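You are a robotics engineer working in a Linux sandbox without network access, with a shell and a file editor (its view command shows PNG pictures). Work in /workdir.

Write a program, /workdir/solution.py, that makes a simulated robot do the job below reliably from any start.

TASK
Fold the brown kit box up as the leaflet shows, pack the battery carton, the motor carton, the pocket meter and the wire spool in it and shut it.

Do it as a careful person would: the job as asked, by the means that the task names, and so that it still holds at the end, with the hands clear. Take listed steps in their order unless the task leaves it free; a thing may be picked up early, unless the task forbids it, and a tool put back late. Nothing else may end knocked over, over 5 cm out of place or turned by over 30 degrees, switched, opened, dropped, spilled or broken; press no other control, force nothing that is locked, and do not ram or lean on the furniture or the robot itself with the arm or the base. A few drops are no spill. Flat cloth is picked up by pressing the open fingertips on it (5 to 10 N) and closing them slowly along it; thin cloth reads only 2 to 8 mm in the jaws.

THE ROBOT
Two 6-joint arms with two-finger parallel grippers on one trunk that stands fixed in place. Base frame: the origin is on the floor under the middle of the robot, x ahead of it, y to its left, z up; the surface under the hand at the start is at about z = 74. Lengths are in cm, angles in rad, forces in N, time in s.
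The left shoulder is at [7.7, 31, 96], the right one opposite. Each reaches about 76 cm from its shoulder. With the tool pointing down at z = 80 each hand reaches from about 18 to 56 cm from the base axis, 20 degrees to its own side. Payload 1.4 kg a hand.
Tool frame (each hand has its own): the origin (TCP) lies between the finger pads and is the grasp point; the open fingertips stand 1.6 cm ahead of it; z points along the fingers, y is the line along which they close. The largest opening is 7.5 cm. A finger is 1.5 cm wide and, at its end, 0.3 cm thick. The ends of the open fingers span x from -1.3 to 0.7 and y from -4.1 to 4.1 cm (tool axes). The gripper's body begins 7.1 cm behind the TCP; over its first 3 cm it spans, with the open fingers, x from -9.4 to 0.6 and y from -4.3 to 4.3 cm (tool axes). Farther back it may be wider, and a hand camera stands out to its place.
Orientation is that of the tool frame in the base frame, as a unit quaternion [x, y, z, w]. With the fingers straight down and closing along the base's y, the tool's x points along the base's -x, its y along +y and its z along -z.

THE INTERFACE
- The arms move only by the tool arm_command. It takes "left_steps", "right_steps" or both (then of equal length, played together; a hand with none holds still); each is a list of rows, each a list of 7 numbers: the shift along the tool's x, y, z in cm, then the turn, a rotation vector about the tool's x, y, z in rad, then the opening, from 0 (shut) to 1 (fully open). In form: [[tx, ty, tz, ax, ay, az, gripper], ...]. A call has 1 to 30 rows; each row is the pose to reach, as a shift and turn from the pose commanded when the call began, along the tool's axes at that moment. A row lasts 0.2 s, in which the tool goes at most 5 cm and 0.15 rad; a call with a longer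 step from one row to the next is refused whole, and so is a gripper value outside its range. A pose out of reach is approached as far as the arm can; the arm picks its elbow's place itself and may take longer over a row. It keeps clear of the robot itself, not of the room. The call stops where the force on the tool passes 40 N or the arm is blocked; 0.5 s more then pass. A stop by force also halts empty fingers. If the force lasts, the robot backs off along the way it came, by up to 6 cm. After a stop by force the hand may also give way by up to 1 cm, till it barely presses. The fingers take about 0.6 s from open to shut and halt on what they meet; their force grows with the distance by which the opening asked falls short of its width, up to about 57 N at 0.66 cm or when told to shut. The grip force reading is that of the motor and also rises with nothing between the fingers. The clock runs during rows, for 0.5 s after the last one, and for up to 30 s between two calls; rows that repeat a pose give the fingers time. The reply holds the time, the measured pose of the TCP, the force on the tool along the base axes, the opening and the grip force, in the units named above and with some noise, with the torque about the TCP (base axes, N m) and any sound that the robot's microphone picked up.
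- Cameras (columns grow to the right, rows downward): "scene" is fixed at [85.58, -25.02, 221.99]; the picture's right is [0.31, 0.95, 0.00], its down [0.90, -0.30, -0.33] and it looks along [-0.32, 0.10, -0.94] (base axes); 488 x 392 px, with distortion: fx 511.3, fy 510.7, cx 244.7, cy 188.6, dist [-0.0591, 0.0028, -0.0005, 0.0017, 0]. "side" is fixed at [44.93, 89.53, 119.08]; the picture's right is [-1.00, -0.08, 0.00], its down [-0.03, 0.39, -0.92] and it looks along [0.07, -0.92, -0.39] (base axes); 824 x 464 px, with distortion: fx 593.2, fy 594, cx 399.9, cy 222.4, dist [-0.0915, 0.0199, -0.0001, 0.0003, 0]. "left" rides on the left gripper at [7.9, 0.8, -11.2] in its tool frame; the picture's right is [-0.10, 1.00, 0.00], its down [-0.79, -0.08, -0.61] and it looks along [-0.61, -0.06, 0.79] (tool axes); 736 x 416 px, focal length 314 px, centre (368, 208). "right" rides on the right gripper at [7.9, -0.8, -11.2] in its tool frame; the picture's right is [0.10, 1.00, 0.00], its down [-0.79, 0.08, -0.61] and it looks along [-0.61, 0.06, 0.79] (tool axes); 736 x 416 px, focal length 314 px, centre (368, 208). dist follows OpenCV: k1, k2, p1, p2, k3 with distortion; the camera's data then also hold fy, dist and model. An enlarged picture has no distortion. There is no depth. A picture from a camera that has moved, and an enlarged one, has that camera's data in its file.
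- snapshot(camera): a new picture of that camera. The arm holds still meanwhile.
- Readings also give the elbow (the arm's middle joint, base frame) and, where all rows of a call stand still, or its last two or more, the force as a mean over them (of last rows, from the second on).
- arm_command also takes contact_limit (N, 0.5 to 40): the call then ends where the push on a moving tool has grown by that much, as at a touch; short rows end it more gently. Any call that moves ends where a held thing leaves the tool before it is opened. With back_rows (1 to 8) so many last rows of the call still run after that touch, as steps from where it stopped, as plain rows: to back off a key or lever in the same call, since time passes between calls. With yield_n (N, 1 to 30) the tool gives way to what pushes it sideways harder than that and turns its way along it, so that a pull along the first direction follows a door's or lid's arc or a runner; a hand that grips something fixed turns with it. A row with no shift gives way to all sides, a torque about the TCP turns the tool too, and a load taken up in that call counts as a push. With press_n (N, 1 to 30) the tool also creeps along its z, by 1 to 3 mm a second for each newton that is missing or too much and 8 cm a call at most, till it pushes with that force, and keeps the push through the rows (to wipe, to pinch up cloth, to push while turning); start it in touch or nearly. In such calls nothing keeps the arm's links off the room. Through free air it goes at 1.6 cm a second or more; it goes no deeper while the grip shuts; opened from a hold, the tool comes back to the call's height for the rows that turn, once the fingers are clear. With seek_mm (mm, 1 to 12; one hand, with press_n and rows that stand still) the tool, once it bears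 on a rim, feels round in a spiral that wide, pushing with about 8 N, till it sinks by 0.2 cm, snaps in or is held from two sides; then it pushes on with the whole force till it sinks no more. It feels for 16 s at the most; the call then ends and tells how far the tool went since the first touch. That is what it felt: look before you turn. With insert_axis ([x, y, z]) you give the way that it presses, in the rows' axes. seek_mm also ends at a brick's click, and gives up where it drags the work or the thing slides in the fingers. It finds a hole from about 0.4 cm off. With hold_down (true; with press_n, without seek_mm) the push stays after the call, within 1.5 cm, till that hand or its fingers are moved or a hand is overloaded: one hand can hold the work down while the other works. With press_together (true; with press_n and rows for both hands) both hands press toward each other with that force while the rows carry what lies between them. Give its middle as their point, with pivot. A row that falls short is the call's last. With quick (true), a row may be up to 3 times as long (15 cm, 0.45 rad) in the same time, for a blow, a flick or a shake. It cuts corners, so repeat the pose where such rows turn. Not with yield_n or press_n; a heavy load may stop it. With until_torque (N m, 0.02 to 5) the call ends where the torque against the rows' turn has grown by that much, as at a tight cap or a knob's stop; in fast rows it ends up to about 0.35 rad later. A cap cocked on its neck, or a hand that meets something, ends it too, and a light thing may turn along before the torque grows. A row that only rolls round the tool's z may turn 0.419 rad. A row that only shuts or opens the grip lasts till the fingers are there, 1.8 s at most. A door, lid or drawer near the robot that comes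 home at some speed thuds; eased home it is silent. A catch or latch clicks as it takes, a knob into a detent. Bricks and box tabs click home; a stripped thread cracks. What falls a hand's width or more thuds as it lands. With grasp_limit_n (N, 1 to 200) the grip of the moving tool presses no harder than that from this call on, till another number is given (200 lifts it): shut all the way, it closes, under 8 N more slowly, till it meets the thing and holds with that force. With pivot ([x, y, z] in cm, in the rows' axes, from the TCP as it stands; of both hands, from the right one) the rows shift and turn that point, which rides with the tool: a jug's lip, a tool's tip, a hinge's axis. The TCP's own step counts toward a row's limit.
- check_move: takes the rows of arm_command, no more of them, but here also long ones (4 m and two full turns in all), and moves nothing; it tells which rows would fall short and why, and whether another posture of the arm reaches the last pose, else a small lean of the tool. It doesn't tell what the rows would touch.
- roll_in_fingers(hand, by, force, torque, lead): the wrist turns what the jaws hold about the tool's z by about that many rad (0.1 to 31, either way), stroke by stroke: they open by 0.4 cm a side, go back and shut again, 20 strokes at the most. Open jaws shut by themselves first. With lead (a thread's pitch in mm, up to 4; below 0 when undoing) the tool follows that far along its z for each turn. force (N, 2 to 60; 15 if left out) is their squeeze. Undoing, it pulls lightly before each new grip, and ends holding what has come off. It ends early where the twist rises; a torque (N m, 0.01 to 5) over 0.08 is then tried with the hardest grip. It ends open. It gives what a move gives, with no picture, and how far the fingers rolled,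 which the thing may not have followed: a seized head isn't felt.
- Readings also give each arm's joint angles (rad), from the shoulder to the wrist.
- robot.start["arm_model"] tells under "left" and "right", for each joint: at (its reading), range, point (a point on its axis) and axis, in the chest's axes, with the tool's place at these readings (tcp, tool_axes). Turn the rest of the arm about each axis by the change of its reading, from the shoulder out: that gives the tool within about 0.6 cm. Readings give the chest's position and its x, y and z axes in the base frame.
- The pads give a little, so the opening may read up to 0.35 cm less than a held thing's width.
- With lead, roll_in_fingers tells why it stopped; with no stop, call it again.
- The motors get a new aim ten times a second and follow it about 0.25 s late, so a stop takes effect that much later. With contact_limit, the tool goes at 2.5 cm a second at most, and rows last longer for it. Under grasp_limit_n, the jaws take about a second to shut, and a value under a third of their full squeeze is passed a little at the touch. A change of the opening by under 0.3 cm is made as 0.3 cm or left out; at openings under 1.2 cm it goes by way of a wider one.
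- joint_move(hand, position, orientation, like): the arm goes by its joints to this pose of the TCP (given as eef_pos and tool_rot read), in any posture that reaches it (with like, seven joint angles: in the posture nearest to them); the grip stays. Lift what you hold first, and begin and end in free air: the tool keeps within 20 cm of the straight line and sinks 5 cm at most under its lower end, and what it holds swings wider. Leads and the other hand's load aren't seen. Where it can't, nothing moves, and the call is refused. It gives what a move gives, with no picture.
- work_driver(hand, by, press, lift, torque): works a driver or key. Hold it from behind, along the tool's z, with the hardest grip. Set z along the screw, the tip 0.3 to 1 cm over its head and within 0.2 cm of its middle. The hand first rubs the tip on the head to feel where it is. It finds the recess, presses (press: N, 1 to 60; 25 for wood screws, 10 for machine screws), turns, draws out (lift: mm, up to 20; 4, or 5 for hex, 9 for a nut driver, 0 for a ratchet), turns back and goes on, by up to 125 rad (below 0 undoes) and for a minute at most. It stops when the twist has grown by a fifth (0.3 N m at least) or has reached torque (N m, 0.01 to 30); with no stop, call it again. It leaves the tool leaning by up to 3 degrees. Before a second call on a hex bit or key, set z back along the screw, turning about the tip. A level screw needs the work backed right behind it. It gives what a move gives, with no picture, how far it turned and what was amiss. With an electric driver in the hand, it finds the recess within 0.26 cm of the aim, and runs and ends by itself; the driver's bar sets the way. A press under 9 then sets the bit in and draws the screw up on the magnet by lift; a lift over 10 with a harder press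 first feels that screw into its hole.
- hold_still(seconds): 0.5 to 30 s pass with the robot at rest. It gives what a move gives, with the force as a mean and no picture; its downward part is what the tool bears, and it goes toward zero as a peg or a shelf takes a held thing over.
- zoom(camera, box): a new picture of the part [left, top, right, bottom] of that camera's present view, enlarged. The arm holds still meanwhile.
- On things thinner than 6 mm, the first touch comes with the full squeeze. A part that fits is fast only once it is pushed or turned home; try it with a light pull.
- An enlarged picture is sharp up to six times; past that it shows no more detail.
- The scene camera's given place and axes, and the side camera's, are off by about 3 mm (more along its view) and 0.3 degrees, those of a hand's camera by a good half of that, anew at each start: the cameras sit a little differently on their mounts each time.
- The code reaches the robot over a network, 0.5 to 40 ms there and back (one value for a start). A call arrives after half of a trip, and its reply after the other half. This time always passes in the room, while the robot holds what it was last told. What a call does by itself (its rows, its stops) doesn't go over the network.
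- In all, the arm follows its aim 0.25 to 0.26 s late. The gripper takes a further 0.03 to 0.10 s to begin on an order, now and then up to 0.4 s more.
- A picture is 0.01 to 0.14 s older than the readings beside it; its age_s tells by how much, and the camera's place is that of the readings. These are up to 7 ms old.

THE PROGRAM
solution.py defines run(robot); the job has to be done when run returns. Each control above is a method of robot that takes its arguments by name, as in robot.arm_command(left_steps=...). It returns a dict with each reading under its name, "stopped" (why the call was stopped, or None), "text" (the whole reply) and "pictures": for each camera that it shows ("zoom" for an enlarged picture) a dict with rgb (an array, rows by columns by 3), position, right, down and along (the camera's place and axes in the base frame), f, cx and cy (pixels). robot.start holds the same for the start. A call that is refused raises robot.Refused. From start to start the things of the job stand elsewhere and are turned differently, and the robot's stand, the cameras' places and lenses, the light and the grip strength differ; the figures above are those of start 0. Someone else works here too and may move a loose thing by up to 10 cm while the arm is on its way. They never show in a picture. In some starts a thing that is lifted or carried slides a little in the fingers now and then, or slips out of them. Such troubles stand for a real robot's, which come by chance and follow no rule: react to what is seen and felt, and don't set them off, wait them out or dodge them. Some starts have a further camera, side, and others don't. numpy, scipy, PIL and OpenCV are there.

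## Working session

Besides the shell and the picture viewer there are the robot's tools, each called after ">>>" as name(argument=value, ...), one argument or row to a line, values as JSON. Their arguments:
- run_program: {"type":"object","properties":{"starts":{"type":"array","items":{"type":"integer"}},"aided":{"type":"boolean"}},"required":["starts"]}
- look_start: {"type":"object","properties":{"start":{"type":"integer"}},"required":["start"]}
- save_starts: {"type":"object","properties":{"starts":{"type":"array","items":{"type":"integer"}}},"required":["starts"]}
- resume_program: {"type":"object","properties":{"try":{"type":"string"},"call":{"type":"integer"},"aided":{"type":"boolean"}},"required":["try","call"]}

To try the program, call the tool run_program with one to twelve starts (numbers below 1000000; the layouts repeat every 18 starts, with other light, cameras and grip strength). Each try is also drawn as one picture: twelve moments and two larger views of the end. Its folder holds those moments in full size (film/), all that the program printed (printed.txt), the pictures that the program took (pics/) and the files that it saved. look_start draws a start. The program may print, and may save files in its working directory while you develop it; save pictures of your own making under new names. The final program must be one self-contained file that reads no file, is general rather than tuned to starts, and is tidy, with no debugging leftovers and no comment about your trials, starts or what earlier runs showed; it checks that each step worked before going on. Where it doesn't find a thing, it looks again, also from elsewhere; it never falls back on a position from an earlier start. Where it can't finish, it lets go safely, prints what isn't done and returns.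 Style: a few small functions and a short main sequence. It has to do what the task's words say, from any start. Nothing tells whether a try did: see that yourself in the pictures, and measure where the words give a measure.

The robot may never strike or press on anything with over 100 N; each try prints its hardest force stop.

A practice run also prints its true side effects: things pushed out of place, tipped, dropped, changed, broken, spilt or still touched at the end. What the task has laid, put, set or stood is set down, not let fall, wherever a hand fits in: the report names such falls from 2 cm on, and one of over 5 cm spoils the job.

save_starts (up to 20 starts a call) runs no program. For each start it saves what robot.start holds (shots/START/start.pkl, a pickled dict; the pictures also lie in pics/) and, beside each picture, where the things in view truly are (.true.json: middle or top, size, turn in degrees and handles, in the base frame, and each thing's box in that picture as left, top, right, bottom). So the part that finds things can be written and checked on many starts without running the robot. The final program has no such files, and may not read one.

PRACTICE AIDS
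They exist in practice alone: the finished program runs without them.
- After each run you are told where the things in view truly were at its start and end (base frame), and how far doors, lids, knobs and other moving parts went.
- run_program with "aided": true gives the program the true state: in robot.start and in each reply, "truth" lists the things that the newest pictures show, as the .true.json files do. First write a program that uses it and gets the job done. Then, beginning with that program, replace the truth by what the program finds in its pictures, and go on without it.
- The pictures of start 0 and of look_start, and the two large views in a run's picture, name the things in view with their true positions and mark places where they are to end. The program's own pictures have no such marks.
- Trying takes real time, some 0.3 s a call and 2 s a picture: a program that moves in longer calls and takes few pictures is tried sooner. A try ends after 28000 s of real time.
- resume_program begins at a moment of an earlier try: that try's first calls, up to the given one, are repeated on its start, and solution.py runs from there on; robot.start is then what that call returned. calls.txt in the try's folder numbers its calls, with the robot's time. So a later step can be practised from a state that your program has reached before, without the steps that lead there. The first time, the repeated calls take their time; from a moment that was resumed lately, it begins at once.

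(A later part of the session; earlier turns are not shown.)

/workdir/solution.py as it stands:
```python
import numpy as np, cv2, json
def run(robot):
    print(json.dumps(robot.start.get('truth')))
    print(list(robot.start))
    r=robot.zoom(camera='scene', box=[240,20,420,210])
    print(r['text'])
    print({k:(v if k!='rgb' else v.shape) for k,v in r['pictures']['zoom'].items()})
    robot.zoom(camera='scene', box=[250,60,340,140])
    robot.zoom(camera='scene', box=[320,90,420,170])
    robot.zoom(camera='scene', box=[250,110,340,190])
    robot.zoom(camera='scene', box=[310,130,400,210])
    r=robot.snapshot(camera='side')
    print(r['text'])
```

View /workdir/tmp/a.png

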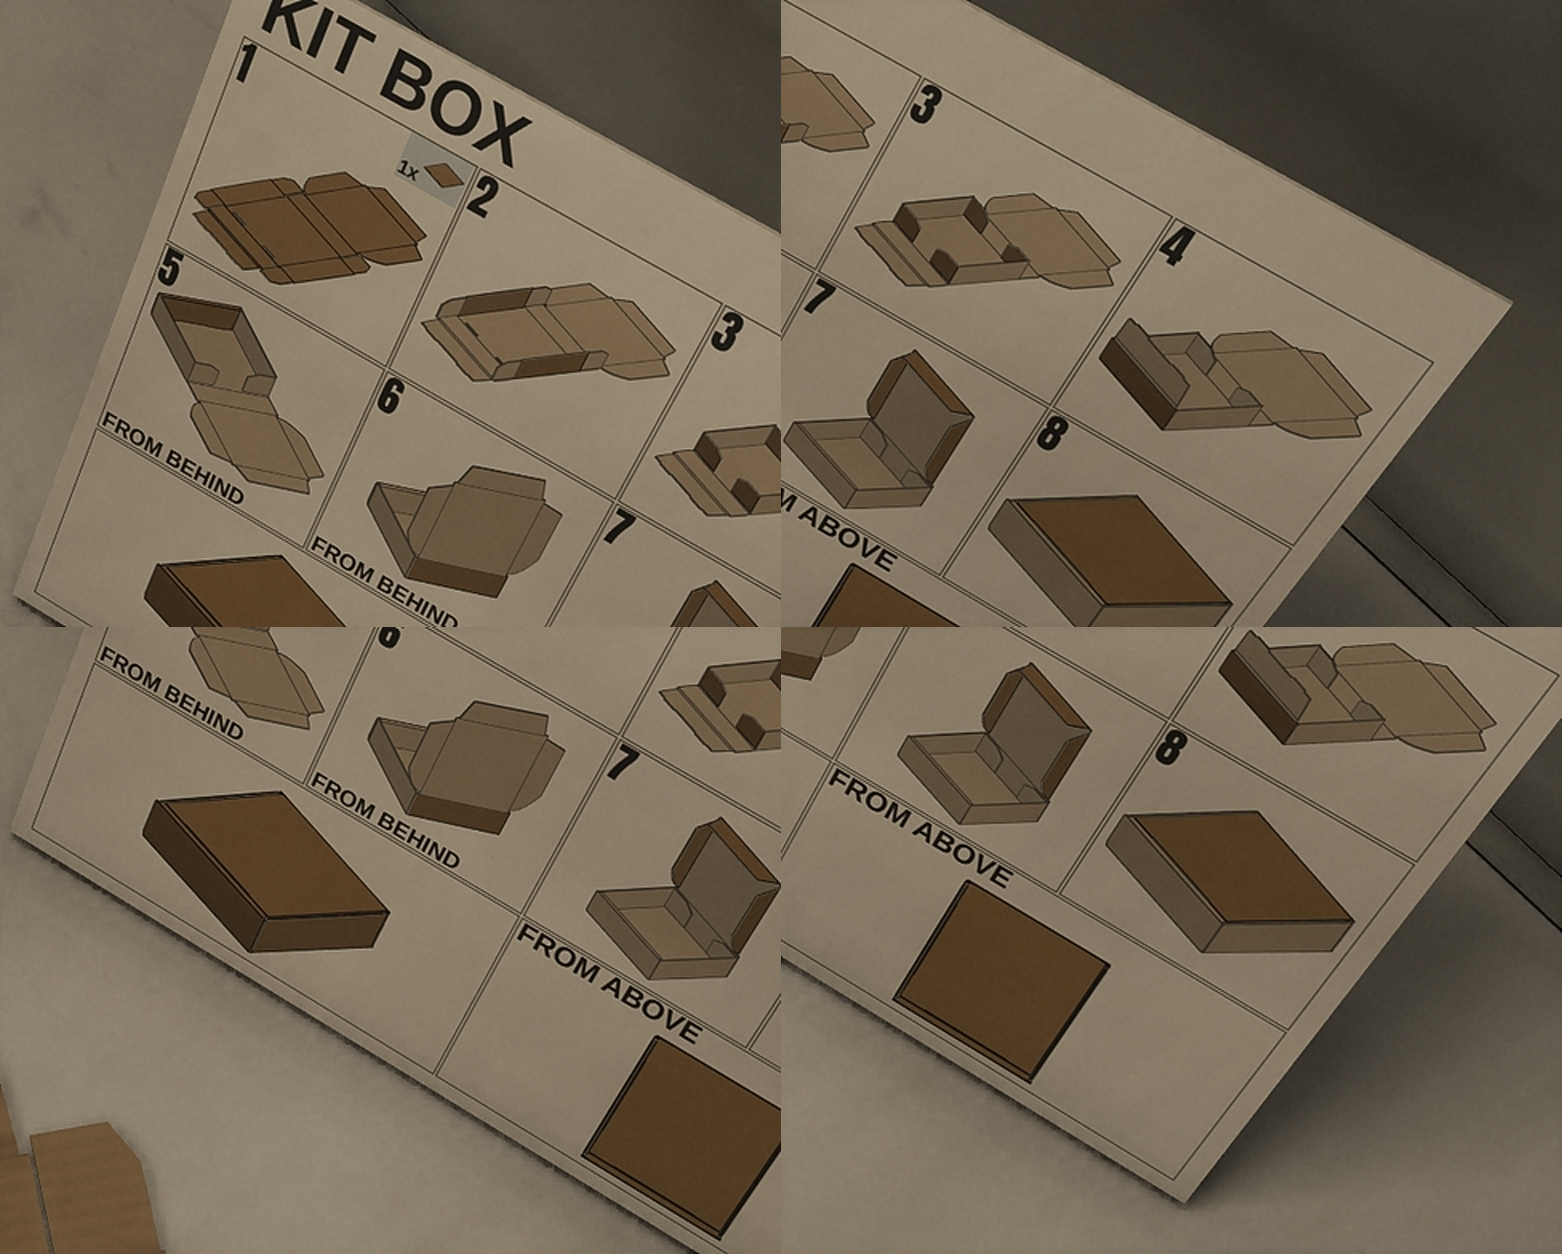

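View /workdir/runs/002_start2/film.png

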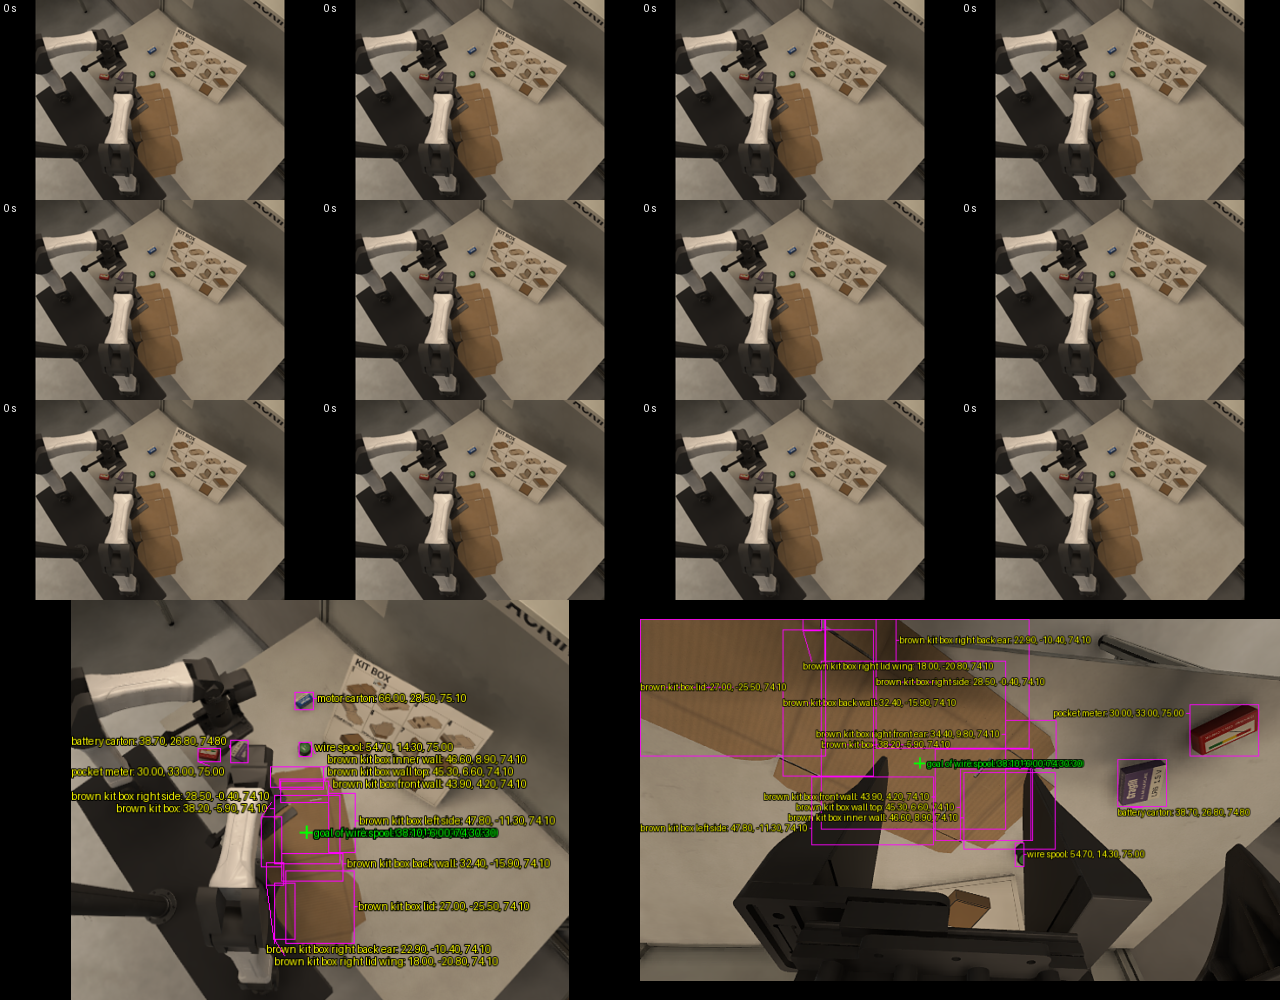

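```bash
cd /workdir; cat > tmp/geo.py <<'EOF'
import json,numpy as np,collections
acc=collections.defaultdict(list)
for i in range(18):
    d={}
    for c in ['scene','left','right','side']:
        try:
            for t in json.load(open(f'shots/{i}/pics/000_{c}.true.json'))['things']: d[t['name']]=t
        except FileNotFoundError: print('no',c,i)
    b=d['brown kit box']; a=np.radians(b['yaw']+180); c=np.array(b['centre'])
    R=np.array([[np.cos(a),-np.sin(a),0],[np.sin(a),np.cos(a),0],[0,0,1]])
    for n,t in d.items():
        if 'pivot' in t:
            acc[n].append(np.r_[(np.array(t['centre'])-c)@R,(np.array(t['pivot'])-c)@R,np.array(t['axis'])@R,(np.array(t.get('handles',[c])[0])-c)@R,t['shut_open']])
np.set_printoptions(precision=2,suppress=True,linewidth=200)
for n,v in acc.items():
    v=np.array(v);m=v.mean(0)
    print(f'{n[14:]:18}',len(v),'c',m[:2],'piv',m[3:6],'ax',m[6:8],'h',m[9:11],m[12:],'sd',v.std(0)[[0,1,3,4]])
EOF
python3 tmp/geo.py
python3 - <<'EOF'
import pickle,numpy as np
for i in range(18):
    s=pickle.load(open(f'/workdir/shots/{i}/start.pkl','rb'))
    p=s['pictures']
    print(i,s['left_eef_pos'],s['right_eef_pos'],s['chest position'],p['scene']['position'],p['scene']['f'],p['side']['position'] if 'side' in p else None,p['right']['f'],p['right']['rgb'].shape)
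EOF
```

```text
front wall         18 c [ 0.01 11.59] piv [0.01 9.17 0.  ] ax [ 1. -0.] h [0. 0.] [90.  0.] sd [0.08 0.03 0.08 0.04]
wall top           18 c [ 0.03 14.33] piv [ 0.02 13.97  0.  ] ax [ 1. -0.] h [0. 0.] [90.  0.] sd [0.09 0.04 0.08 0.04]
right front ear    17 c [-11.04  11.77] piv [-11.11   8.83   0.  ] ax [ 1. -0.] h [-10.62  14.05] [90.  0.] sd [0.08 0.07 0.06 0.05]
inner wall         18 c [ 0.02 17.02] piv [ 0.01 14.66  0.  ] ax [ 1. -0.] h [ 0.02 18.58] [90.  0.] sd [0.12 0.02 0.1  0.03]
right side         18 c [-11.06   0.02] piv [-8.65  0.02  0.  ] ax [0. 1.] h [0. 0.] [90.  0.] sd [0.05 0.06 0.05 0.05]
left front ear     17 c [11.07 11.73] piv [11.13  8.81  0.  ] ax [ 1. -0.] h [10.1  14.02] [90.  0.] sd [0.08 0.07 0.06 0.08]
left side          16 c [11.07  0.01] piv [8.65 0.02 0.  ] ax [-0. -1.] h [0. 0.] [90.  0.] sd [0.05 0.08 0.05 0.08]
back wall          18 c [ -0.01 -11.56] piv [ 0.   -9.14  0.  ] ax [-1.  0.] h [0. 0.] [90.  0.] sd [0.07 0.04 0.07 0.03]
right back ear     18 c [-11.04 -11.5 ] piv [-11.14  -8.8    0.  ] ax [-1.  0.] h [-10.64 -13.54] [90.  0.] sd [0.07 0.06 0.06 0.06]
left back ear      11 c [ 11.03 -11.5 ] piv [11.1 -8.8  0. ] ax [-1.  0.] h [ 10.06 -13.56] [90.  0.] sd [0.08 0.08 0.08 0.07]
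lid                4 c [ -0.06 -22.6 ] piv [ -0.08 -13.95   0.  ] ax [-1.  0.] h [0. 0.] [90.  0.] sd [0.1  0.04 0.04 0.03]
right lid wing     7 c [-10.12 -22.94] piv [ -8.23 -22.63   0.  ] ax [-0.  1.] h [-11.45 -24.  ] [90.  0.] sd [0.08 0.06 0.09 0.06]
0 [27.48, 45.01, 98.04] [35.72, -16.84, 95.22] [0.01, 0.0, 96.01] [ 85.58 -25.02 221.99] 511.3 [ 44.93  89.53 119.08] 314.4 (416, 736, 3)
1 [37.32, 22.01, 95.22] [32.39, -7.86, 95.2] [-0.0, 0.02, 96.02] [ 73.03 -22.37 214.98] 511.3 [ -3.16 -92.64 109.38] 314.4 (416, 736, 3)
2 [32.05, 23.05, 95.09] [27.14, -1.72, 95.13] [-0.02, 0.01, 96.0] [ 24.86 -28.19 181.81] 358.0 [ 19.96 -91.66 115.74] 314.4 (416, 736, 3)
3 [31.04, 54.08, 95.1] [32.15, -8.5, 95.12] [0.02, 0.0, 96.01] [ 66.94 -26.8  186.06] 384.1 [ 32.21 -90.23 130.12] 314.4 (416, 736, 3)
4 [28.56, 17.26, 100.5] [32.61, -7.27, 95.1] [-0.02, 0.01, 95.97] [ 56.6  -20.2  176.51] 412.4 [  3.79  72.91 105.48] 314.4 (416, 736, 3)
5 [28.99, 56.32, 95.23] [32.4, -8.1, 95.12] [-0.02, 0.0, 95.99] [ 52.24 -15.74 189.94] 438.3 [  2.29 -83.96 106.12] 314.4 (416, 736, 3)
6 [30.04, 14.58, 97.31] [26.63, -6.43, 97.52] [-0.01, -0.01, 96.0] [ 50.67  -8.17 187.53] 418.9 [  8.76 -98.97 109.94] 314.4 (416, 736, 3)
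7 [34.29, 27.24, 95.14] [32.1, -8.95, 95.11] [-0.02, 0.0, 96.0] [ 28.72 -11.17 181.  ] 404.2 [ 21.08 -92.17 125.18] 314.4 (416, 736, 3)
8 [32.89, 52.12, 95.33] [29.35, -15.88, 100.76] [-0.0, 0.0, 96.0] [ 67.01   4.18 192.99] 459.0 [  8.25 171.15 118.55] 314.4 (416, 736, 3)
9 [32.76, 29.43, 95.02] [26.74, -5.58, 99.19] [0.0, -0.02, 96.0] [ 20.12 -39.23 213.43] 511.3 [  13.5  -152.85  159.45] 314.4 (416, 736, 3)
10 [32.02, 9.33, 95.2] [29.02, -16.42, 99.49] [-0.01, 0.0, 96.0] [ 66.49  -8.59 178.91] 399.8 [  2.12 -99.96 121.51] 314.4 (416, 736, 3)
11 [29.46, 15.76, 101.53] [26.75, -5.37, 95.22] [0.01, 0.0, 96.0] [ 26.53 -42.44 216.56] 438.1 [ 27.63  78.04 122.92] 314.4 (416, 736, 3)
12 [27.8, 28.3, 95.16] [26.81, -5.08, 98.92] [0.01, -0.01, 96.02] [ 13.58   6.37 180.04] 345.6 [   6.63 -123.04  117.13] 314.4 (416, 736, 3)
13 [26.96, 45.01, 99.07] [30.82, -12.61, 95.26] [0.0, -0.0, 96.01] [ 46.54  -1.01 225.92] 511.3 [ -12.36 -120.52  145.06] 314.4 (416, 736, 3)
14 [32.24, 29.12, 103.15] [27.11, -3.56, 98.73] [0.0, -0.01, 95.99] [ 73.51  -9.09 176.77] 438.8 [ 19.21  84.76 106.86] 314.4 (416, 736, 3)
15 [34.91, 18.52, 95.14] [26.37, -7.43, 99.01] [0.01, 0.01, 96.01] [ 52.59 -24.31 179.05] 371.3 [ -3.47 -91.85 106.77] 314.4 (416, 736, 3)
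16 [34.74, 18.24, 95.12] [30.98, -12.28, 100.08] [0.02, -0.0, 96.0] [ 38.74   4.78 212.  ] 511.3 [ 5.0000e-02 -9.0340e+01  1.2117e+02] 314.4 (416, 736, 3)
17 [31.0, 24.45, 95.28] [27.06, -3.87, 95.19] [0.0, -0.0, 95.99] [ 22.95  -6.86 181.32] 462.7 [  3.82  85.72 113.61] 314.4 (416, 736, 3)
```

```bash
cd /workdir; mkdir -p dev; cat > dev/base0.py <<'EOF'
import json, pickle
import numpy as np, cv2
from scipy.spatial.transform import Rotation as Rot
np.set_printoptions(precision=2, suppress=True, linewidth=200)
DOWN=np.diag([-1.,1,-1])
def rz(d): return Rot.from_euler('z',d,degrees=True).as_matrix()
def rx(d): return Rot.from_euler('x',d,degrees=True).as_matrix()
def ry(d): return Rot.from_euler('y',d,degrees=True).as_matrix()
class Bot:
    def __init__(s,robot):
        s.r=robot; s.last=robot.start
        s.cmd={h:[np.array(s.last[h+'_eef_pos']),Rot.from_quat(s.last[h+'_tool_rot']).as_matrix(),s.last[h+'_finger_gap']/7.5] for h in('left','right')}
    def pose(s,h): return np.array(s.last[h+'_eef_pos']),Rot.from_quat(s.last[h+'_tool_rot']).as_matrix()
    def move(s,v=15,w=0.6,hold=0,opts={},**goals):
        n=1
        for h,(p,R,g) in goals.items():
            p0,R0,g0=s.cmd[h]
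            n=max(n,np.linalg.norm(p-p0)/(v*.2),Rot.from_matrix(R0.T@R).magnitude()/(w*.2))
        n=int(np.ceil(n)); paths={}
        for h,(p,R,g) in goals.items():
            p0,R0,g0=s.cmd[h]; rv=Rot.from_matrix(R0.T@R).as_rotvec()
            paths[h]=[(p0+(np.array(p)-p0)*min(1,k/n),R0@Rot.from_rotvec(rv*min(1,k/n)).as_matrix(),g) for k in range(1,n+1+hold)]
        return s.play(paths,opts)
    def play(s,paths,opts={}):
        n=len(next(iter(paths.values())))
        for a in range(0,n,30):
            kw={}
            for h,P in paths.items():
                p0,R0,_=s.cmd[h]
                kw[h+'_steps']=[[*map(float,R0.T@(p-p0)),*map(float,Rot.from_matrix(R0.T@R).as_rotvec()),float(g)] for p,R,g in P[a:a+30]]
                s.cmd[h]=list(P[a:a+30][-1])
            s.last=s.r.arm_command(**kw,**opts)
            if s.last['stopped']: print('STOPPED',s.last['stopped']); break
        return s.last
    def rep(s,tag=''):
        for h in('left','right'):
            p,R=s.pose(h);c=s.cmd[h]
            print(tag,h,'p',p,'err',p-c[0],'rerr',np.degrees(Rot.from_matrix(R@c[1].T).as_rotvec()),'F',s.last[h+'_contact_force'],'gap',s.last[h+'_finger_gap'])
def project(c,P):
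    d=np.atleast_2d(P)-c['position']; x=d@c['right']/(d@c['along']); y=d@c['down']/(d@c['along'])
    if 'dist' in c:
        k1,k2,p1,p2,k3=c['dist']; r2=x*x+y*y; s=1+k1*r2+k2*r2**2+k3*r2**3
        x,y=x*s+2*p1*x*y+p2*(r2+2*x*x),y*s+p1*(r2+2*y*y)+2*p2*x*y
    return np.c_[c['cx']+c['f']*x,c['cy']+c.get('fy',c['f'])*y]
def zoom_at(b,cam,P,half):
    c=b.cams[cam]; u,v=project(c,P)[0]; H,W=c['rgb'].shape[:2]
    a=half*c['f']/((np.array(P)-c['position'])@c['along']); e=a*H/W
    u=np.clip(u,a,W-a);v=np.clip(v,e,H-e)
    return b.r.zoom(camera=cam,box=[int(u-a),int(v-e),int(u+a),int(v+e)])['pictures']['zoom']
EOF
cat > dev/e1.py <<'EOF'
def run(robot):
    b=Bot(robot); b.cams=robot.start['pictures']
    T={t['name']:t for t in robot.start['truth']}
    r=b.move(left=(np.array([30,45,100.]),DOWN,1),right=(np.array([22,-48,105.]),DOWN,0))
    print(r['text']); print(list(r), list(r.get('pictures',{}))); b.rep()
    box=T['brown kit box']; c=np.array(box['centre']); R=rz(box['yaw']+180)
    for x in (-7,7):
        for y in (-30,-18,-6,4,14):
            zoom_at(b,'scene',c+R@[x,y,0],12)
    zoom_at(b,'scene',c+R@[0,-8,0],36)
    r=robot.snapshot(camera='scene'); print(list(r)); print(json.dumps(r.get('truth')))
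    for k,yaw in enumerate((0,45,90,-45)):
      for g in (0,1):
        b.move(right=(np.array([40,-25,90.]),rz(yaw)@DOWN,g),hold=3); b.rep()
        zoom_at(b,'side',np.array([42,-25,97.]),22)
    robot.snapshot(camera='right')
    b.move(right=(np.array([40,-25,90.]),rz(0)@DOWN,0),hold=3); b.rep()
    robot.snapshot(camera='right')
EOF
cat dev/base0.py dev/e1.py > solution.py
```

```text
(no output)
```

>>> run_program(
  starts=[3],
  aided=true,
)

```text
start 3: the program ran to its end; ended at 27 s after 32 calls; force stops 0; side effects: none; picture: runs/003_start3/film.png
truly, at the start (base frame, cm): brown kit box middle [48.1, -15.3, 74.1], turned -175.0 degrees; battery carton middle [38.4, 19.2, 74.8], turned 78.0 degrees; brown kit box inside top [48.1, -15.5, 74.3], turned -175.0 degrees; motor carton middle [42.7, 9.0, 75.1], turned -166.0 degrees; pocket meter middle [55.1, 16.1, 75.0], turned 149.0 degrees; wire spool middle [55.1, 24.9, 75.0], turned -73.0 degrees; brown kit box right front ear middle [36.0, -4.6, 74.1], turned to -0.0 degrees (shut 90.0, open 0.0); brown kit box right side middle [37.0, -16.3, 74.1], turned to 0.0 degrees (shut 90.0, open 0.0); brown kit box front wall middle [47.0, -3.8, 74.1], turned to -0.0 degrees (shut 90.0, open 0.0); brown kit box wall top middle [46.8, -1.1, 74.1], turned to -0.0 degrees (shut 90.0, open 0.0); brown kit box inner wall middle [46.5, 1.6, 74.1], turned to 0.0 degrees (shut 90.0, open 0.0); brown kit box right back ear middle [38.1, -27.8, 74.1], turned to 0.0 degrees (shut 90.0, open 0.0); brown kit box back wall middle [49.1, -26.8, 74.1], turned to -0.0 degrees (shut 90.0, open 0.0); brown kit box left front ear middle [58.0, -2.6, 74.1], turned to -0.0 degrees (shut 90.0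, open 0.0); brown kit box left side middle [59.1, -14.3, 74.1], turned to 0.0 degrees (shut 90.0, open 0.0); brown kit box right lid wing middle [40.1, -39.1, 74.1], turned to 0.0 degrees (shut 90.0, open 0.0)
truly, at the end (base frame, cm): brown kit box middle [48.1, -15.3, 74.1], turned -175.0 degrees; battery carton middle [38.4, 19.2, 74.8], turned 78.0 degrees; brown kit box inside top [48.1, -15.5, 74.3], turned -175.0 degrees; motor carton middle [42.7, 9.0, 75.1], turned -166.0 degrees; pocket meter middle [55.1, 16.1, 75.0], turned 149.0 degrees; wire spool middle [55.1, 24.9, 75.0], turned -73.0 degrees; brown kit box right side middle [37.0, -16.3, 74.1], turned to 0.0 degrees (shut 90.0, open 0.0); brown kit box right back ear middle [38.1, -27.8, 74.1], turned to 0.0 degrees (shut 90.0, open 0.0); brown kit box back wall middle [49.1, -26.8, 74.1], turned to -0.0 degrees (shut 90.0, open 0.0); brown kit box right front ear middle [36.0, -4.6, 74.1], turned to -0.0 degrees (shut 90.0, open 0.0); brown kit box front wall middle [47.0, -3.8, 74.1], turned to -0.0 degrees (shut 90.0, open 0.0); brown kit box wall top middle [46.8, -1.1, 74.1], turned to -0.0 degrees (shut 90.0, open 0.0); brown kit box left side middle [59.1, -14.3, 74.1], turned to 0.0 degrees (shut 90.0, open 0.0); brown kit box left back ear middle [60.1, -25.8, 74.1], turned to 0.0 degrees (shut 90.0, open 0.0); brown kit box inner wall middle [46.5, 1.6, 74.1], turned to 0.0 degrees (shut 90.0, open 0.0); brown kit box right lid wing middle [40.1, -39.1, 74.1], turned to 0.0 degrees (shut 90.0, open 0.0)
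truly, parts that move: brown kit box right front ear turns from 90 (shut) to 0 (open) degrees: -0 at the start, -0 to -0 on the way, -0 at the end; brown kit box right side turns from 90 (shut) to 0 (open) degrees: 0 at the start, 0 to 0 on the way, 0 at the end; brown kit box front wall turns from 90 (shut) to 0 (open) degrees: -0 at the start, -0 to -0 on the way, -0 at the end; brown kit box wall top turns from 90 (shut) to 0 (open) degrees: -0 at the start, -0 to -0 on the way, -0 at the end; brown kit box inner wall turns from 90 (shut) to 0 (open) degrees: 0 at the start, 0 to 0 on the way, 0 at the end; brown kit box right back ear turns from 90 (shut) to 0 (open) degrees: 0 at the start, 0 to 0 on the way, 0 at the end; brown kit box back wall turns from 90 (shut) to 0 (open) degrees: -0 at the start, -0 to -0 on the way, -0 at the end; brown kit box left front ear turns from 90 (shut) to 0 (open) degrees: -0 at the start, -0 to -0 on the way, -0 at the end
, {"name": "brown kit box lid flap", "centre": [51.0, -48.4, 74.1], "handles": [[51.1, -49.6, 74.1]], "moves": "turns", "axis": [-1.0, -0.09, 0.0], "pivot": [50.8, -46.5, 74.1], "now": 0.0, "shut_open": [90.0, 0.0]}, {"name": "brown kit box right side", "centre": [37.0, -16.3, 74.1], "moves": "turns", "axis": [-0.09, 1.0, 0.0], "pivot": [39.4, -16.1, 74.1], "now": 0.0, "shut_open": [90.0, 0.0]}, {"name": "brown kit box back wall", "centre": [49.1, -26.8, 74.1], "moves": "turns", "axis": [-1.0, -0.09, 0.0], "pivot": [48.9, -24.4, 74.1], "now": -0.0, "shut_open": [90.0, 0.0]}]
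 left p [30.17 46.49 99.22] err [ 0.17  1.49 -0.78] rerr [ 0.    0.   -0.23] F [0.9, 1.3, 0.5] gap 7.49
 right p [ 41.51 -18.4   88.28] err [ 1.51  6.6  -1.72] rerr [ 0.11  0.23 -0.  ] F [-2.3, -1.2, 0.0] gap 0.0
 left p [30.17 46.49 99.22] err [ 0.17  1.49 -0.78] rerr [ 0.    0.   -0.23] F [1.3, 1.0, 0.5] gap 7.49
 right p [ 41.68 -18.35  88.19] err [ 1.68  6.65 -1.81] rerr [ 0.23  0.   -0.11] F [0.1, -0.6, -0.2] gap 7.49
 left p [30.17 46.49 99.22] err [ 0.17  1.49 -0.78] rerr [ 0.    0.   -0.23] F [2.2, 0.1, 0.7] gap 7.49
 right p [ 41.72 -18.57  87.84] err [ 1.72  6.43 -2.16] rerr [-0.3   0.12 -0.48] F [2.8, 0.6, -0.8] gap 0.0
 left p [30.17 46.49 99.22] err [ 0.17  1.49 -0.78] rerr [ 0.    0.   -0.23] F [1.3, 0.6, 0.3] gap 7.49
 right p [ 41.7  -18.56  88.  ] err [ 1.7   6.44 -2.  ] rerr [-0.3   0.12 -0.33] F [0.2, -0.5, 0.1] gap 7.49
 left p [30.16 46.48 99.22] err [ 0.16  1.48 -0.78] rerr [ 0.    0.   -0.23] F [0.8, 0.5, 0.5] gap 7.49
 right p [ 41.66 -18.58  87.95] err [ 1.66  6.42 -2.05] rerr [-0.41  0.24 -0.32] F [-0.9, 0.1, -0.8] gap 0.0
 left p [30.16 46.48 99.22] err [ 0.16  1.48 -0.78] rerr [ 0.    0.   -0.23] F [1.0, 0.3, 0.6] gap 7.49
 right p [ 41.65 -18.54  88.02] err [ 1.65  6.46 -1.98] rerr [-0.32  0.32 -0.16] F [-0.5, -0.5, -1.6] gap 7.49
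 left p [30.16 46.47 99.22] err [ 0.16  1.47 -0.78] rerr [ 0.    0.   -0.23] F [0.8, 0.2, 0.2] gap 7.49
 right p [ 41.65 -18.41  87.93] err [ 1.65  6.59 -2.07] rerr [-0.42  0.18  0.33] F [1.2, 1.5, 0.2] gap 0.0
 left p [30.16 46.47 99.22] err [ 0.16  1.47 -0.78] rerr [ 0.    0.   -0.23] F [1.1, 1.4, -0.6] gap 7.49
 right p [ 41.62 -18.45  87.9 ] err [ 1.62  6.55 -2.1 ] rerr [-0.27  0.24  0.08] F [1.1, 0.5, 0.2] gap 7.45
 left p [30.16 46.47 99.22] err [ 0.16  1.47 -0.78] rerr [ 0.    0.   -0.23] F [1.4, 1.4, 0.7] gap 7.49
 right p [ 41.69 -18.48  88.14] err [ 1.69  6.52 -1.86] rerr [-0.34 -0.23 -0.34] F [-1.3, -1.1, -0.7] gap 0.0
```

```bash
cd /workdir; head -c 2500 runs/003_start3/printed.txt; echo; head -20 runs/003_start3/calls.txt; ls runs/003_start3/pics | grep png | tr '\n' ' '
```

```text
time_s: 3.0
left_eef_pos: [30.17, 46.49, 99.22]
left_tool_rot: [0.001, 1.0, 0.0, 0.0]
left_contact_force: [1.4, 1.2, 0.5]
left_moment: [0.03, 0.0, -0.02]
left_finger_gap: 7.49
left_finger_force: 0.0
left_joint angles: [-0.524, 0.223, 0.0, 1.529, 1.391, 1.571, -0.525]
left_elbow: [12.8, 33.89, 121.7]
right_eef_pos: [23.75, -41.37, 103.36]
right_tool_rot: [0.003, 1.0, -0.005, -0.001]
right_contact_force: [-2.2, 0.9, -2.7]
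right_moment: [-0.07, -0.02, -0.04]
right_finger_gap: 0.0
right_finger_force: 38.0
right_joint angles: [-0.468, -0.072, 0.0, 1.681, 1.529, 1.581, -0.463]
right_elbow: [6.1, -30.11, 122.29]
right hand out of reach, approached as far as the arm can: row 12 (row 12: joint 4 at its end (1 is at the shoulder); short by 1.1 cm and 0.0 rad)
left joints allow a turn about the tool's z of: [1.571, -2.793]
right joints allow a turn about the tool's z of: [1.745, -0.524]
chest position: [0.02, 0.0, 96.01]
chest axes: [[1.0, 0.0, 0.0], [0.0, 1.0, 0.0], [0.0, 0.0, 1.0]]
['stopped', 'text', 'time_s', 'left_eef_pos', 'left_tool_rot', 'left_contact_force', 'left_moment', 'left_finger_gap', 'left_finger_force', 'left_joint angles', 'left_elbow', 'right_eef_pos', 'right_tool_rot', 'right_contact_force', 'right_moment', 'right_finger_gap', 'right_finger_force', 'right_joint angles', 'right_elbow', 'right hand out of reach, approached as far as the arm can', "left joints allow a turn about the tool's z of", "right joints allow a turn about the tool's z of", 'chest position', 'chest axes', 'truth', 'pictures'] []
 left p [30.17 46.49 99.22] err [ 0.17  1.49 -0.78] rerr [ 0.    0.   -0.11] F [1.4, 1.2, 0.5] gap 7.49
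 right p [ 23.75 -41.37 103.36] err [ 1.75  6.63 -1.64] rerr [-0.57  0.11 -0.34] F [-2.2, 0.9, -2.7] gap 0.0
['stopped', 'text', 'taken', 'truth', 'pictures']
[{"name": "brown kit box", "centre": [48.1, -15.3, 74.1], "size": [17.3, 18.3, 0.3], "yaw": -175.0, "tilt": 0, "foot_top_z": [74.0, 74.3]}, {"name": "battery carton", "centre": [38.4, 19.2, 74.8], "size": [5.9, 5.2, 1.6], "yaw": 78.0, "tilt": 0, "foot_top_z": [74.0, 75.6]}, {"name": "brown kit box inside", "top": [48.1, -15.5, 74.3], "size": [14.6, 14.6], "yaw": -175.0}, {"name": "motor carton", "centre": [42.7, 9.0, 75.1], "size": [5.5, 3.2, 2.2], "yaw": -166.0, "tilt": 0, "foot_top_z": [74.0, 76.2]}, {"name": "pocket meter", "centre": [55.1, 16.1, 75.0], "size": [6.2, 3.4, 2.0], "yaw": 149.0, "tilt": 0, "foot_top_z": [74.0, 76.0]}, {"name": "wire spool", "centre": [55.1, 24.9, 75.0], "size": 
1 3.0 s arm_command
2 3.0 s zoom
3 3.0 s zoom
4 3.1 s zoom
5 3.1 s zoom
6 3.1 s zoom
7 3.2 s zoom
8 3.2 s zoom
9 3.2 s zoom
10 3.3 s zoom
11 3.3 s zoom
12 3.3 s zoom
13 3.4 s snapshot
14 6.7 s arm_command
15 6.7 s zoom
16 8.5 s arm_command
17 8.5 s zoom
18 11.1 s arm_command
19 11.1 s zoom
20 13.0 s arm_command
000_left.png 000_right.png 000_scene.png 000_side.png 002_zoom.png 003_zoom.png 004_zoom.png 005_zoom.png 006_zoom.png 007_zoom.png 008_zoom.png 009_zoom.png 010_zoom.png 011_zoom.png 012_zoom.png 013_scene.png 015_zoom.png 018_zoom.png 020_zoom.png 022_zoom.png 025_zoom.png 027_zoom.png 030_zoom.png 032_zoom.png 033_right.png 035_right.png 
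```

```bash
cd /workdir; cat > dev/viz.py <<'EOF'
import json,cv2,numpy as np,glob,sys
sys.path.insert(0,'/workdir/dev')
from base0 import project,rz
def load(f):
    c={k:(np.array(v) if isinstance(v,list) else v) for k,v in json.load(open(f[:-4]+'.json')).items()}
    c['rgb']=cv2.imread(f)[:,:,::-1].copy(); return c
def ortho(c,O,R,xr,yr,s,z=0):
    xs=np.arange(xr[0],xr[1],1/s);ys=np.arange(yr[1],yr[0],-1/s)
    X,Y=np.meshgrid(xs,ys);P=O+np.c_[X.ravel(),Y.ravel(),np.full(X.size,z)]@R.T
    uv=project(c,P).astype(np.float32).reshape(*X.shape,2)
    im=cv2.remap(c['rgb'],uv[...,0],uv[...,1],cv2.INTER_CUBIC)
    H,W=c['rgb'].shape[:2]
    return im,(uv[...,0]>1)&(uv[...,0]<W-2)&(uv[...,1]>1)&(uv[...,1]<H-2)
def sheet(files,out,cols=3,scale=1.0,gain=None):
    ims=[cv2.imread(f) for f in files]
    h=max(i.shape[0] for i in ims);w=max(i.shape[1] for i in ims)
    o=[]
    for f,i in zip(files,ims):
        if gain: i=(255*(i/255.)**gain).astype(np.uint8)
        c=np.zeros((h,w,3),np.uint8);c[:i.shape[0],:i.shape[1]]=i
        c=cv2.resize(c,None,fx=scale,fy=scale,interpolation=cv2.INTER_AREA if scale<1 else cv2.INTER_CUBIC)
        cv2.putText(c,f.split('/')[-1][:-4],(3,14),0,.5,(0,255,255),1);o.append(c)
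    while len(o)%cols:o.append(o[0]*0)
    cv2.imwrite(out,np.vstack([np.hstack(o[k:k+cols]) for k in range(0,len(o),cols)]))
EOF
python3 - <<'EOF'
import sys;sys.path.insert(0,'dev')
from viz import *
acc=0;w=0
s=26
for k in range(2,12):
    c=load(f'runs/003_start3/pics/{k:03d}_zoom.png')
    im,m=ortho(c,np.array([48.07,-15.3,74.3]),rz(5+90),(-38,22),(-15,15),s)
    d=cv2.distanceTransform(m.astype(np.uint8),cv2.DIST_L2,3)[...,None]**3
    acc=acc+im*d;w=w+d
im=(acc/(w+1e-6)).clip(0,255)
im=(255*(im/im.max())**.8).astype(np.uint8)[:,:,::-1].copy()
for x in range(-38,22,2):
    cv2.line(im,((x+38)*s,0),((x+38)*s,8),(0,0,255));cv2.putText(im,str(x),((x+38)*s-8,20),0,.4,(0,0,255))
cv2.imwrite('tmp/a.png',im)
sheet([f'runs/003_start3/pics/{k:03d}_zoom.png' for k in (15,18,20,22,25,27,30,32)][:8:1],'tmp/b.png',3,.65,.6)
EOF
```

```text
(no output)
```

View /workdir/tmp/a.png

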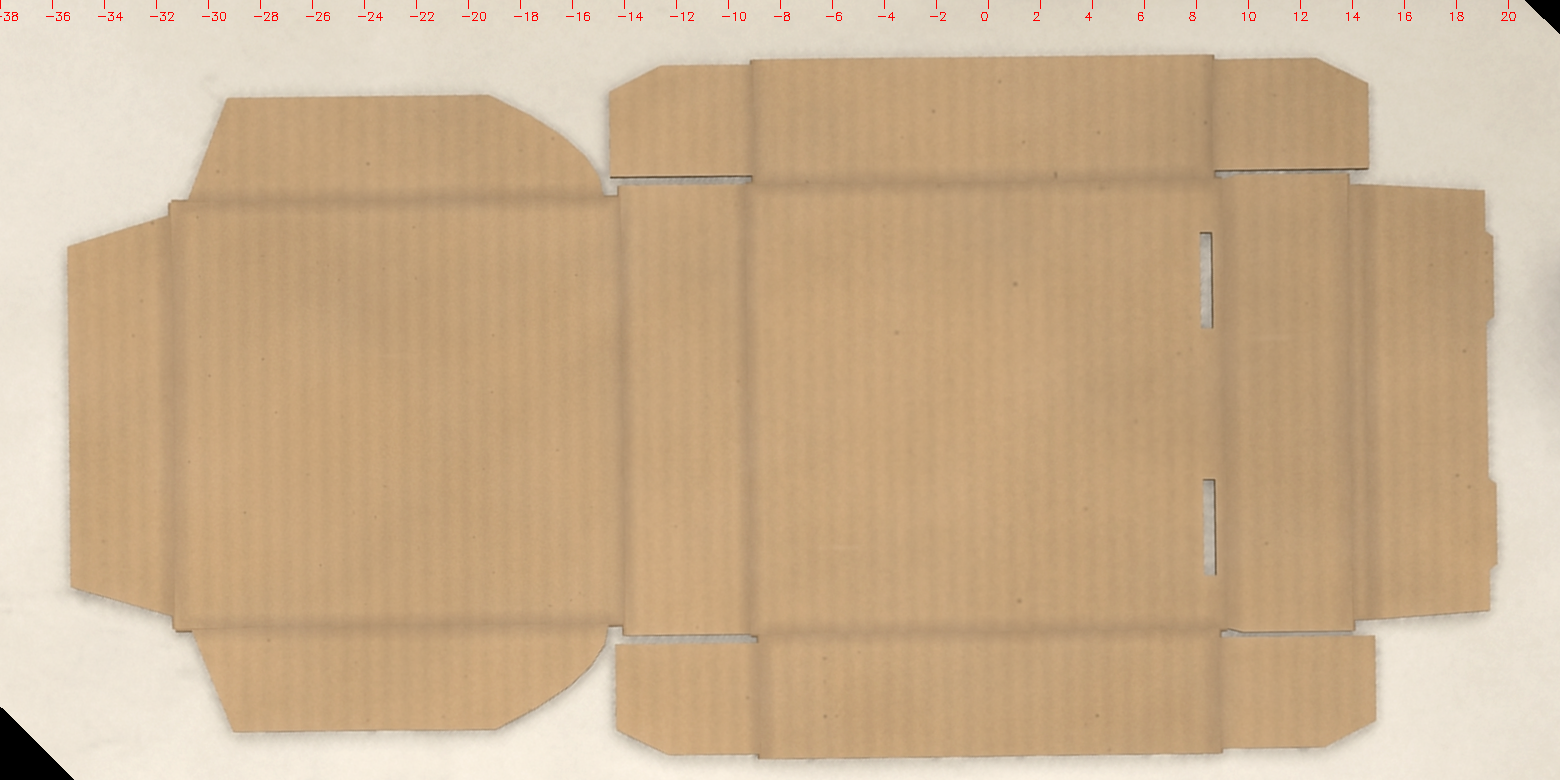

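View /workdir/tmp/b.png

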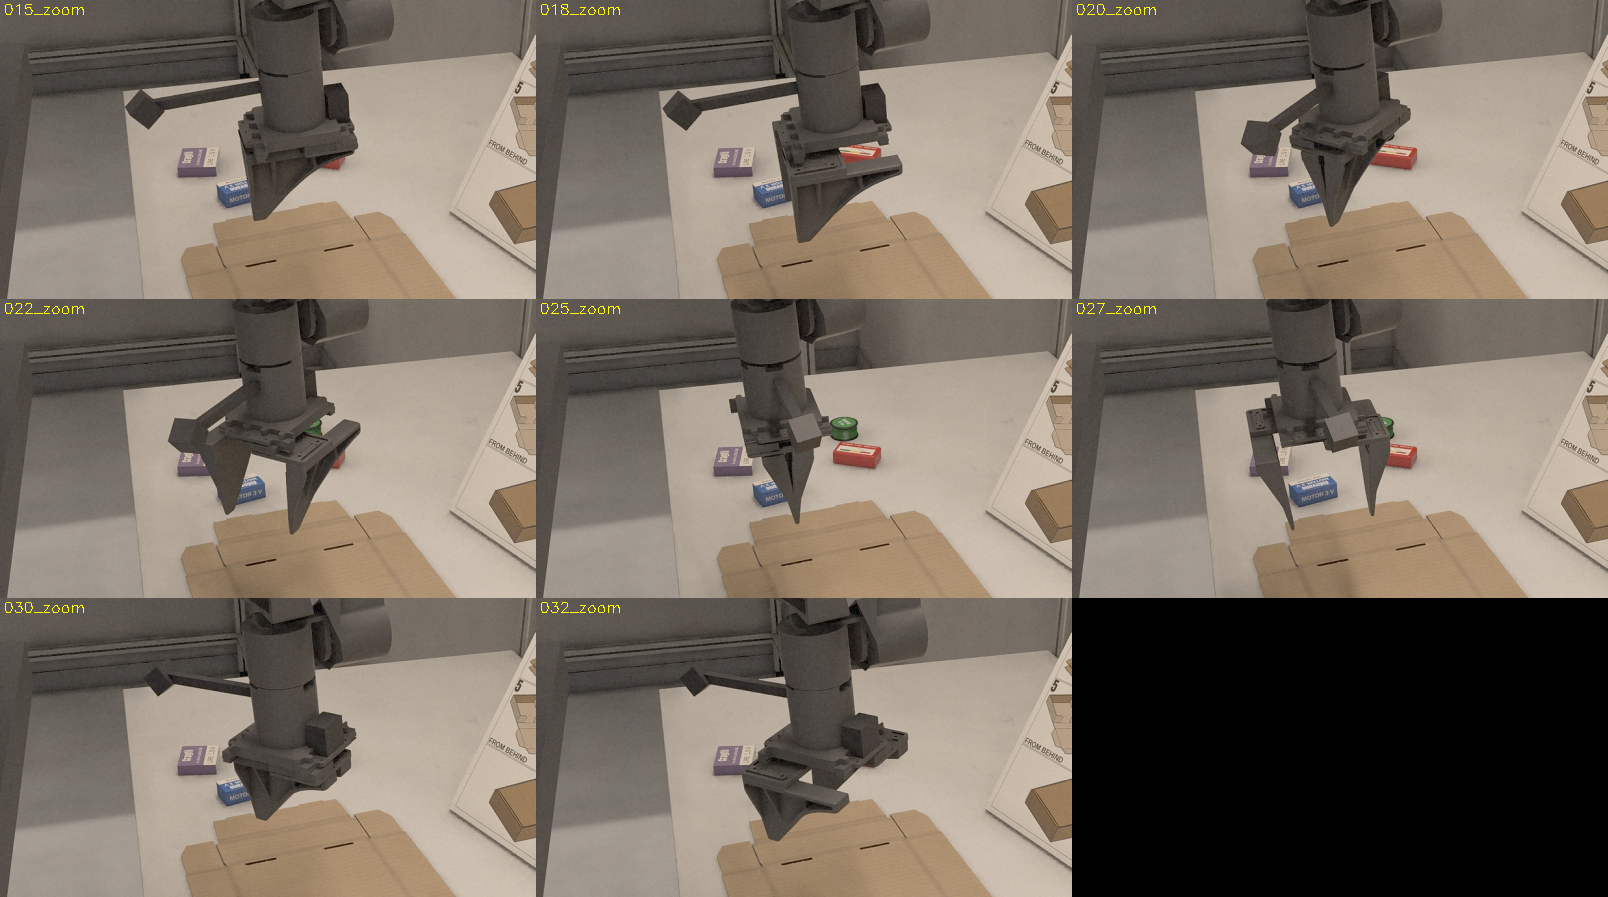

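```bash
cd /workdir; cat > dev/kin.py <<'EOF'
def rodr(v):
    return cv2.Rodrigues(np.asarray(v,float))[0]
def rvec(R):
    return Rot.from_matrix(R).as_rotvec()
J=[0,1,3,4,5,6]
class Kin:
    def __init__(s,start,h):
        m=start['arm_model'][h]
        s.at=np.array(m['at'])[J]; s.lim=np.array(m['range'])[J]
        s.pt=np.array(m['point'])[J]+start['chest position']; s.ax=np.array(m['axis'])[J]; s.ax/=np.linalg.norm(s.ax,axis=1)[:,None]
        s.p=np.array(m['tcp'])+start['chest position']; s.R=Rot.from_matrix(np.array(m['tool_axes']).T).as_matrix()
    def fk(s,q,jac=False):
        R=np.eye(3);t=np.zeros(3);A=[];P=[]
        for a,p,d in zip(s.ax,s.pt,q-s.at):
            A.append(R@a);P.append(R@p+t)
            Q=rodr(a*d); t=t+R@(p-Q@p); R=R@Q
        p=R@s.p+t
        if jac:
            A=np.array(A);P=np.array(P)
            return p,R@s.R,np.vstack([np.cross(A,p-P).T,A.T]),P
        return p,R@s.R
    def ik(s,p,R,q=None,it=40):
        q=s.at.copy() if q is None else q.copy()
        for _ in range(it):
            a,B,Jm,_=s.fk(q,True)
            e=np.r_[p-a,20*rvec(R@B.T)]; Jm[3:]*=20
            if np.abs(e).max()<1e-3: break
            d=np.linalg.solve(Jm.T@Jm+.5*np.eye(6),Jm.T@e)
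            q=np.clip(q+d*min(1,.4/np.abs(d).max()),s.lim[:,0],s.lim[:,1])
        return q,np.linalg.norm(e)
    def margin(s,q): return np.minimum(q-s.lim[:,0],s.lim[:,1]-q).min()
EOF
cat > dev/e2.py <<'EOF'
def run(robot):
    b=Bot(robot); b.cams=robot.start['pictures']
    T={t['name']:t for t in robot.start['truth']}
    box=T['brown kit box']; c=np.array(box['centre']); RB=rz(box['yaw']+180)
    K={h:Kin(robot.start,h) for h in b.cmd}
    rng=np.random.default_rng(1)
    park={'left':np.array([28,45,98.]),'right':np.array([25,-55,98.])}
    log=[]
    for h,o in(('right','left'),('left','right')):
        b.move(**{o:(park[o],DOWN,1)})
        q=np.array(b.last[h+'_joint angles'])[J]
        n=0
        for _ in range(3000):
            sg=1 if h=='left' else -1
            R=rodr(np.r_[rng.uniform(-.7,.7,2),0])@rz(rng.uniform(-90,90)-sg*40)@DOWN
            look=R@[-.61,0,.79]; look=R@[-.45,0,.89]
            if look[2]>-.6: continue
            aim=c+RB@[rng.uniform(-6,6),rng.uniform(-12,12),0]
            p=aim-look*rng.uniform(20,30)-R@[7.9,0,-11.2]
            if p[2]<81 or (p+R@[-9.4,0,-7])[2]<84 or p[0]>52 or p[0]<24: continue
            p0,R0,_=b.cmd[h]; rv=rvec(R0.T@R); qq=q; ok=True
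            for k in np.linspace(0,1,8)[1:]:
                qq,e=K[h].ik(p0+(p-p0)*k,R0@rodr(rv*k),qq,15)
                if e>.05 or K[h].margin(qq)<.08 or qq[2]<.4: ok=False;break
            if not ok: continue
            q=qq
            r=b.move(**{h:(p,R,1)},hold=2)
            pic=robot.snapshot(camera=h)['pictures'][h]
            qr=np.array(r[h+'_joint angles'])[J]
            pf,Rf=K[h].fk(qr); pr,Rr=b.pose(h)
            print(h,'err',pr-p,'rerr',np.degrees(rvec(Rr@R.T)),'dq',np.degrees(qr-q),'fk',pf-pr,np.degrees(rvec(Rf@Rr.T)),r[h+'_contact_force'],[k for k in r if 'reach' in k])
            log.append(dict(h=h,q=qr,qc=q,p=pr,R=Rr,pic=pic))
            n+=1
            if n==16: break
        b.move(**{h:(np.array([34,sg*20,96.]),DOWN,1)})
    pickle.dump((log,robot.start),open('cal.pkl','wb'))
EOF
cat dev/base0.py dev/kin.py dev/e2.py > solution.py
```

```text
(no output)
```

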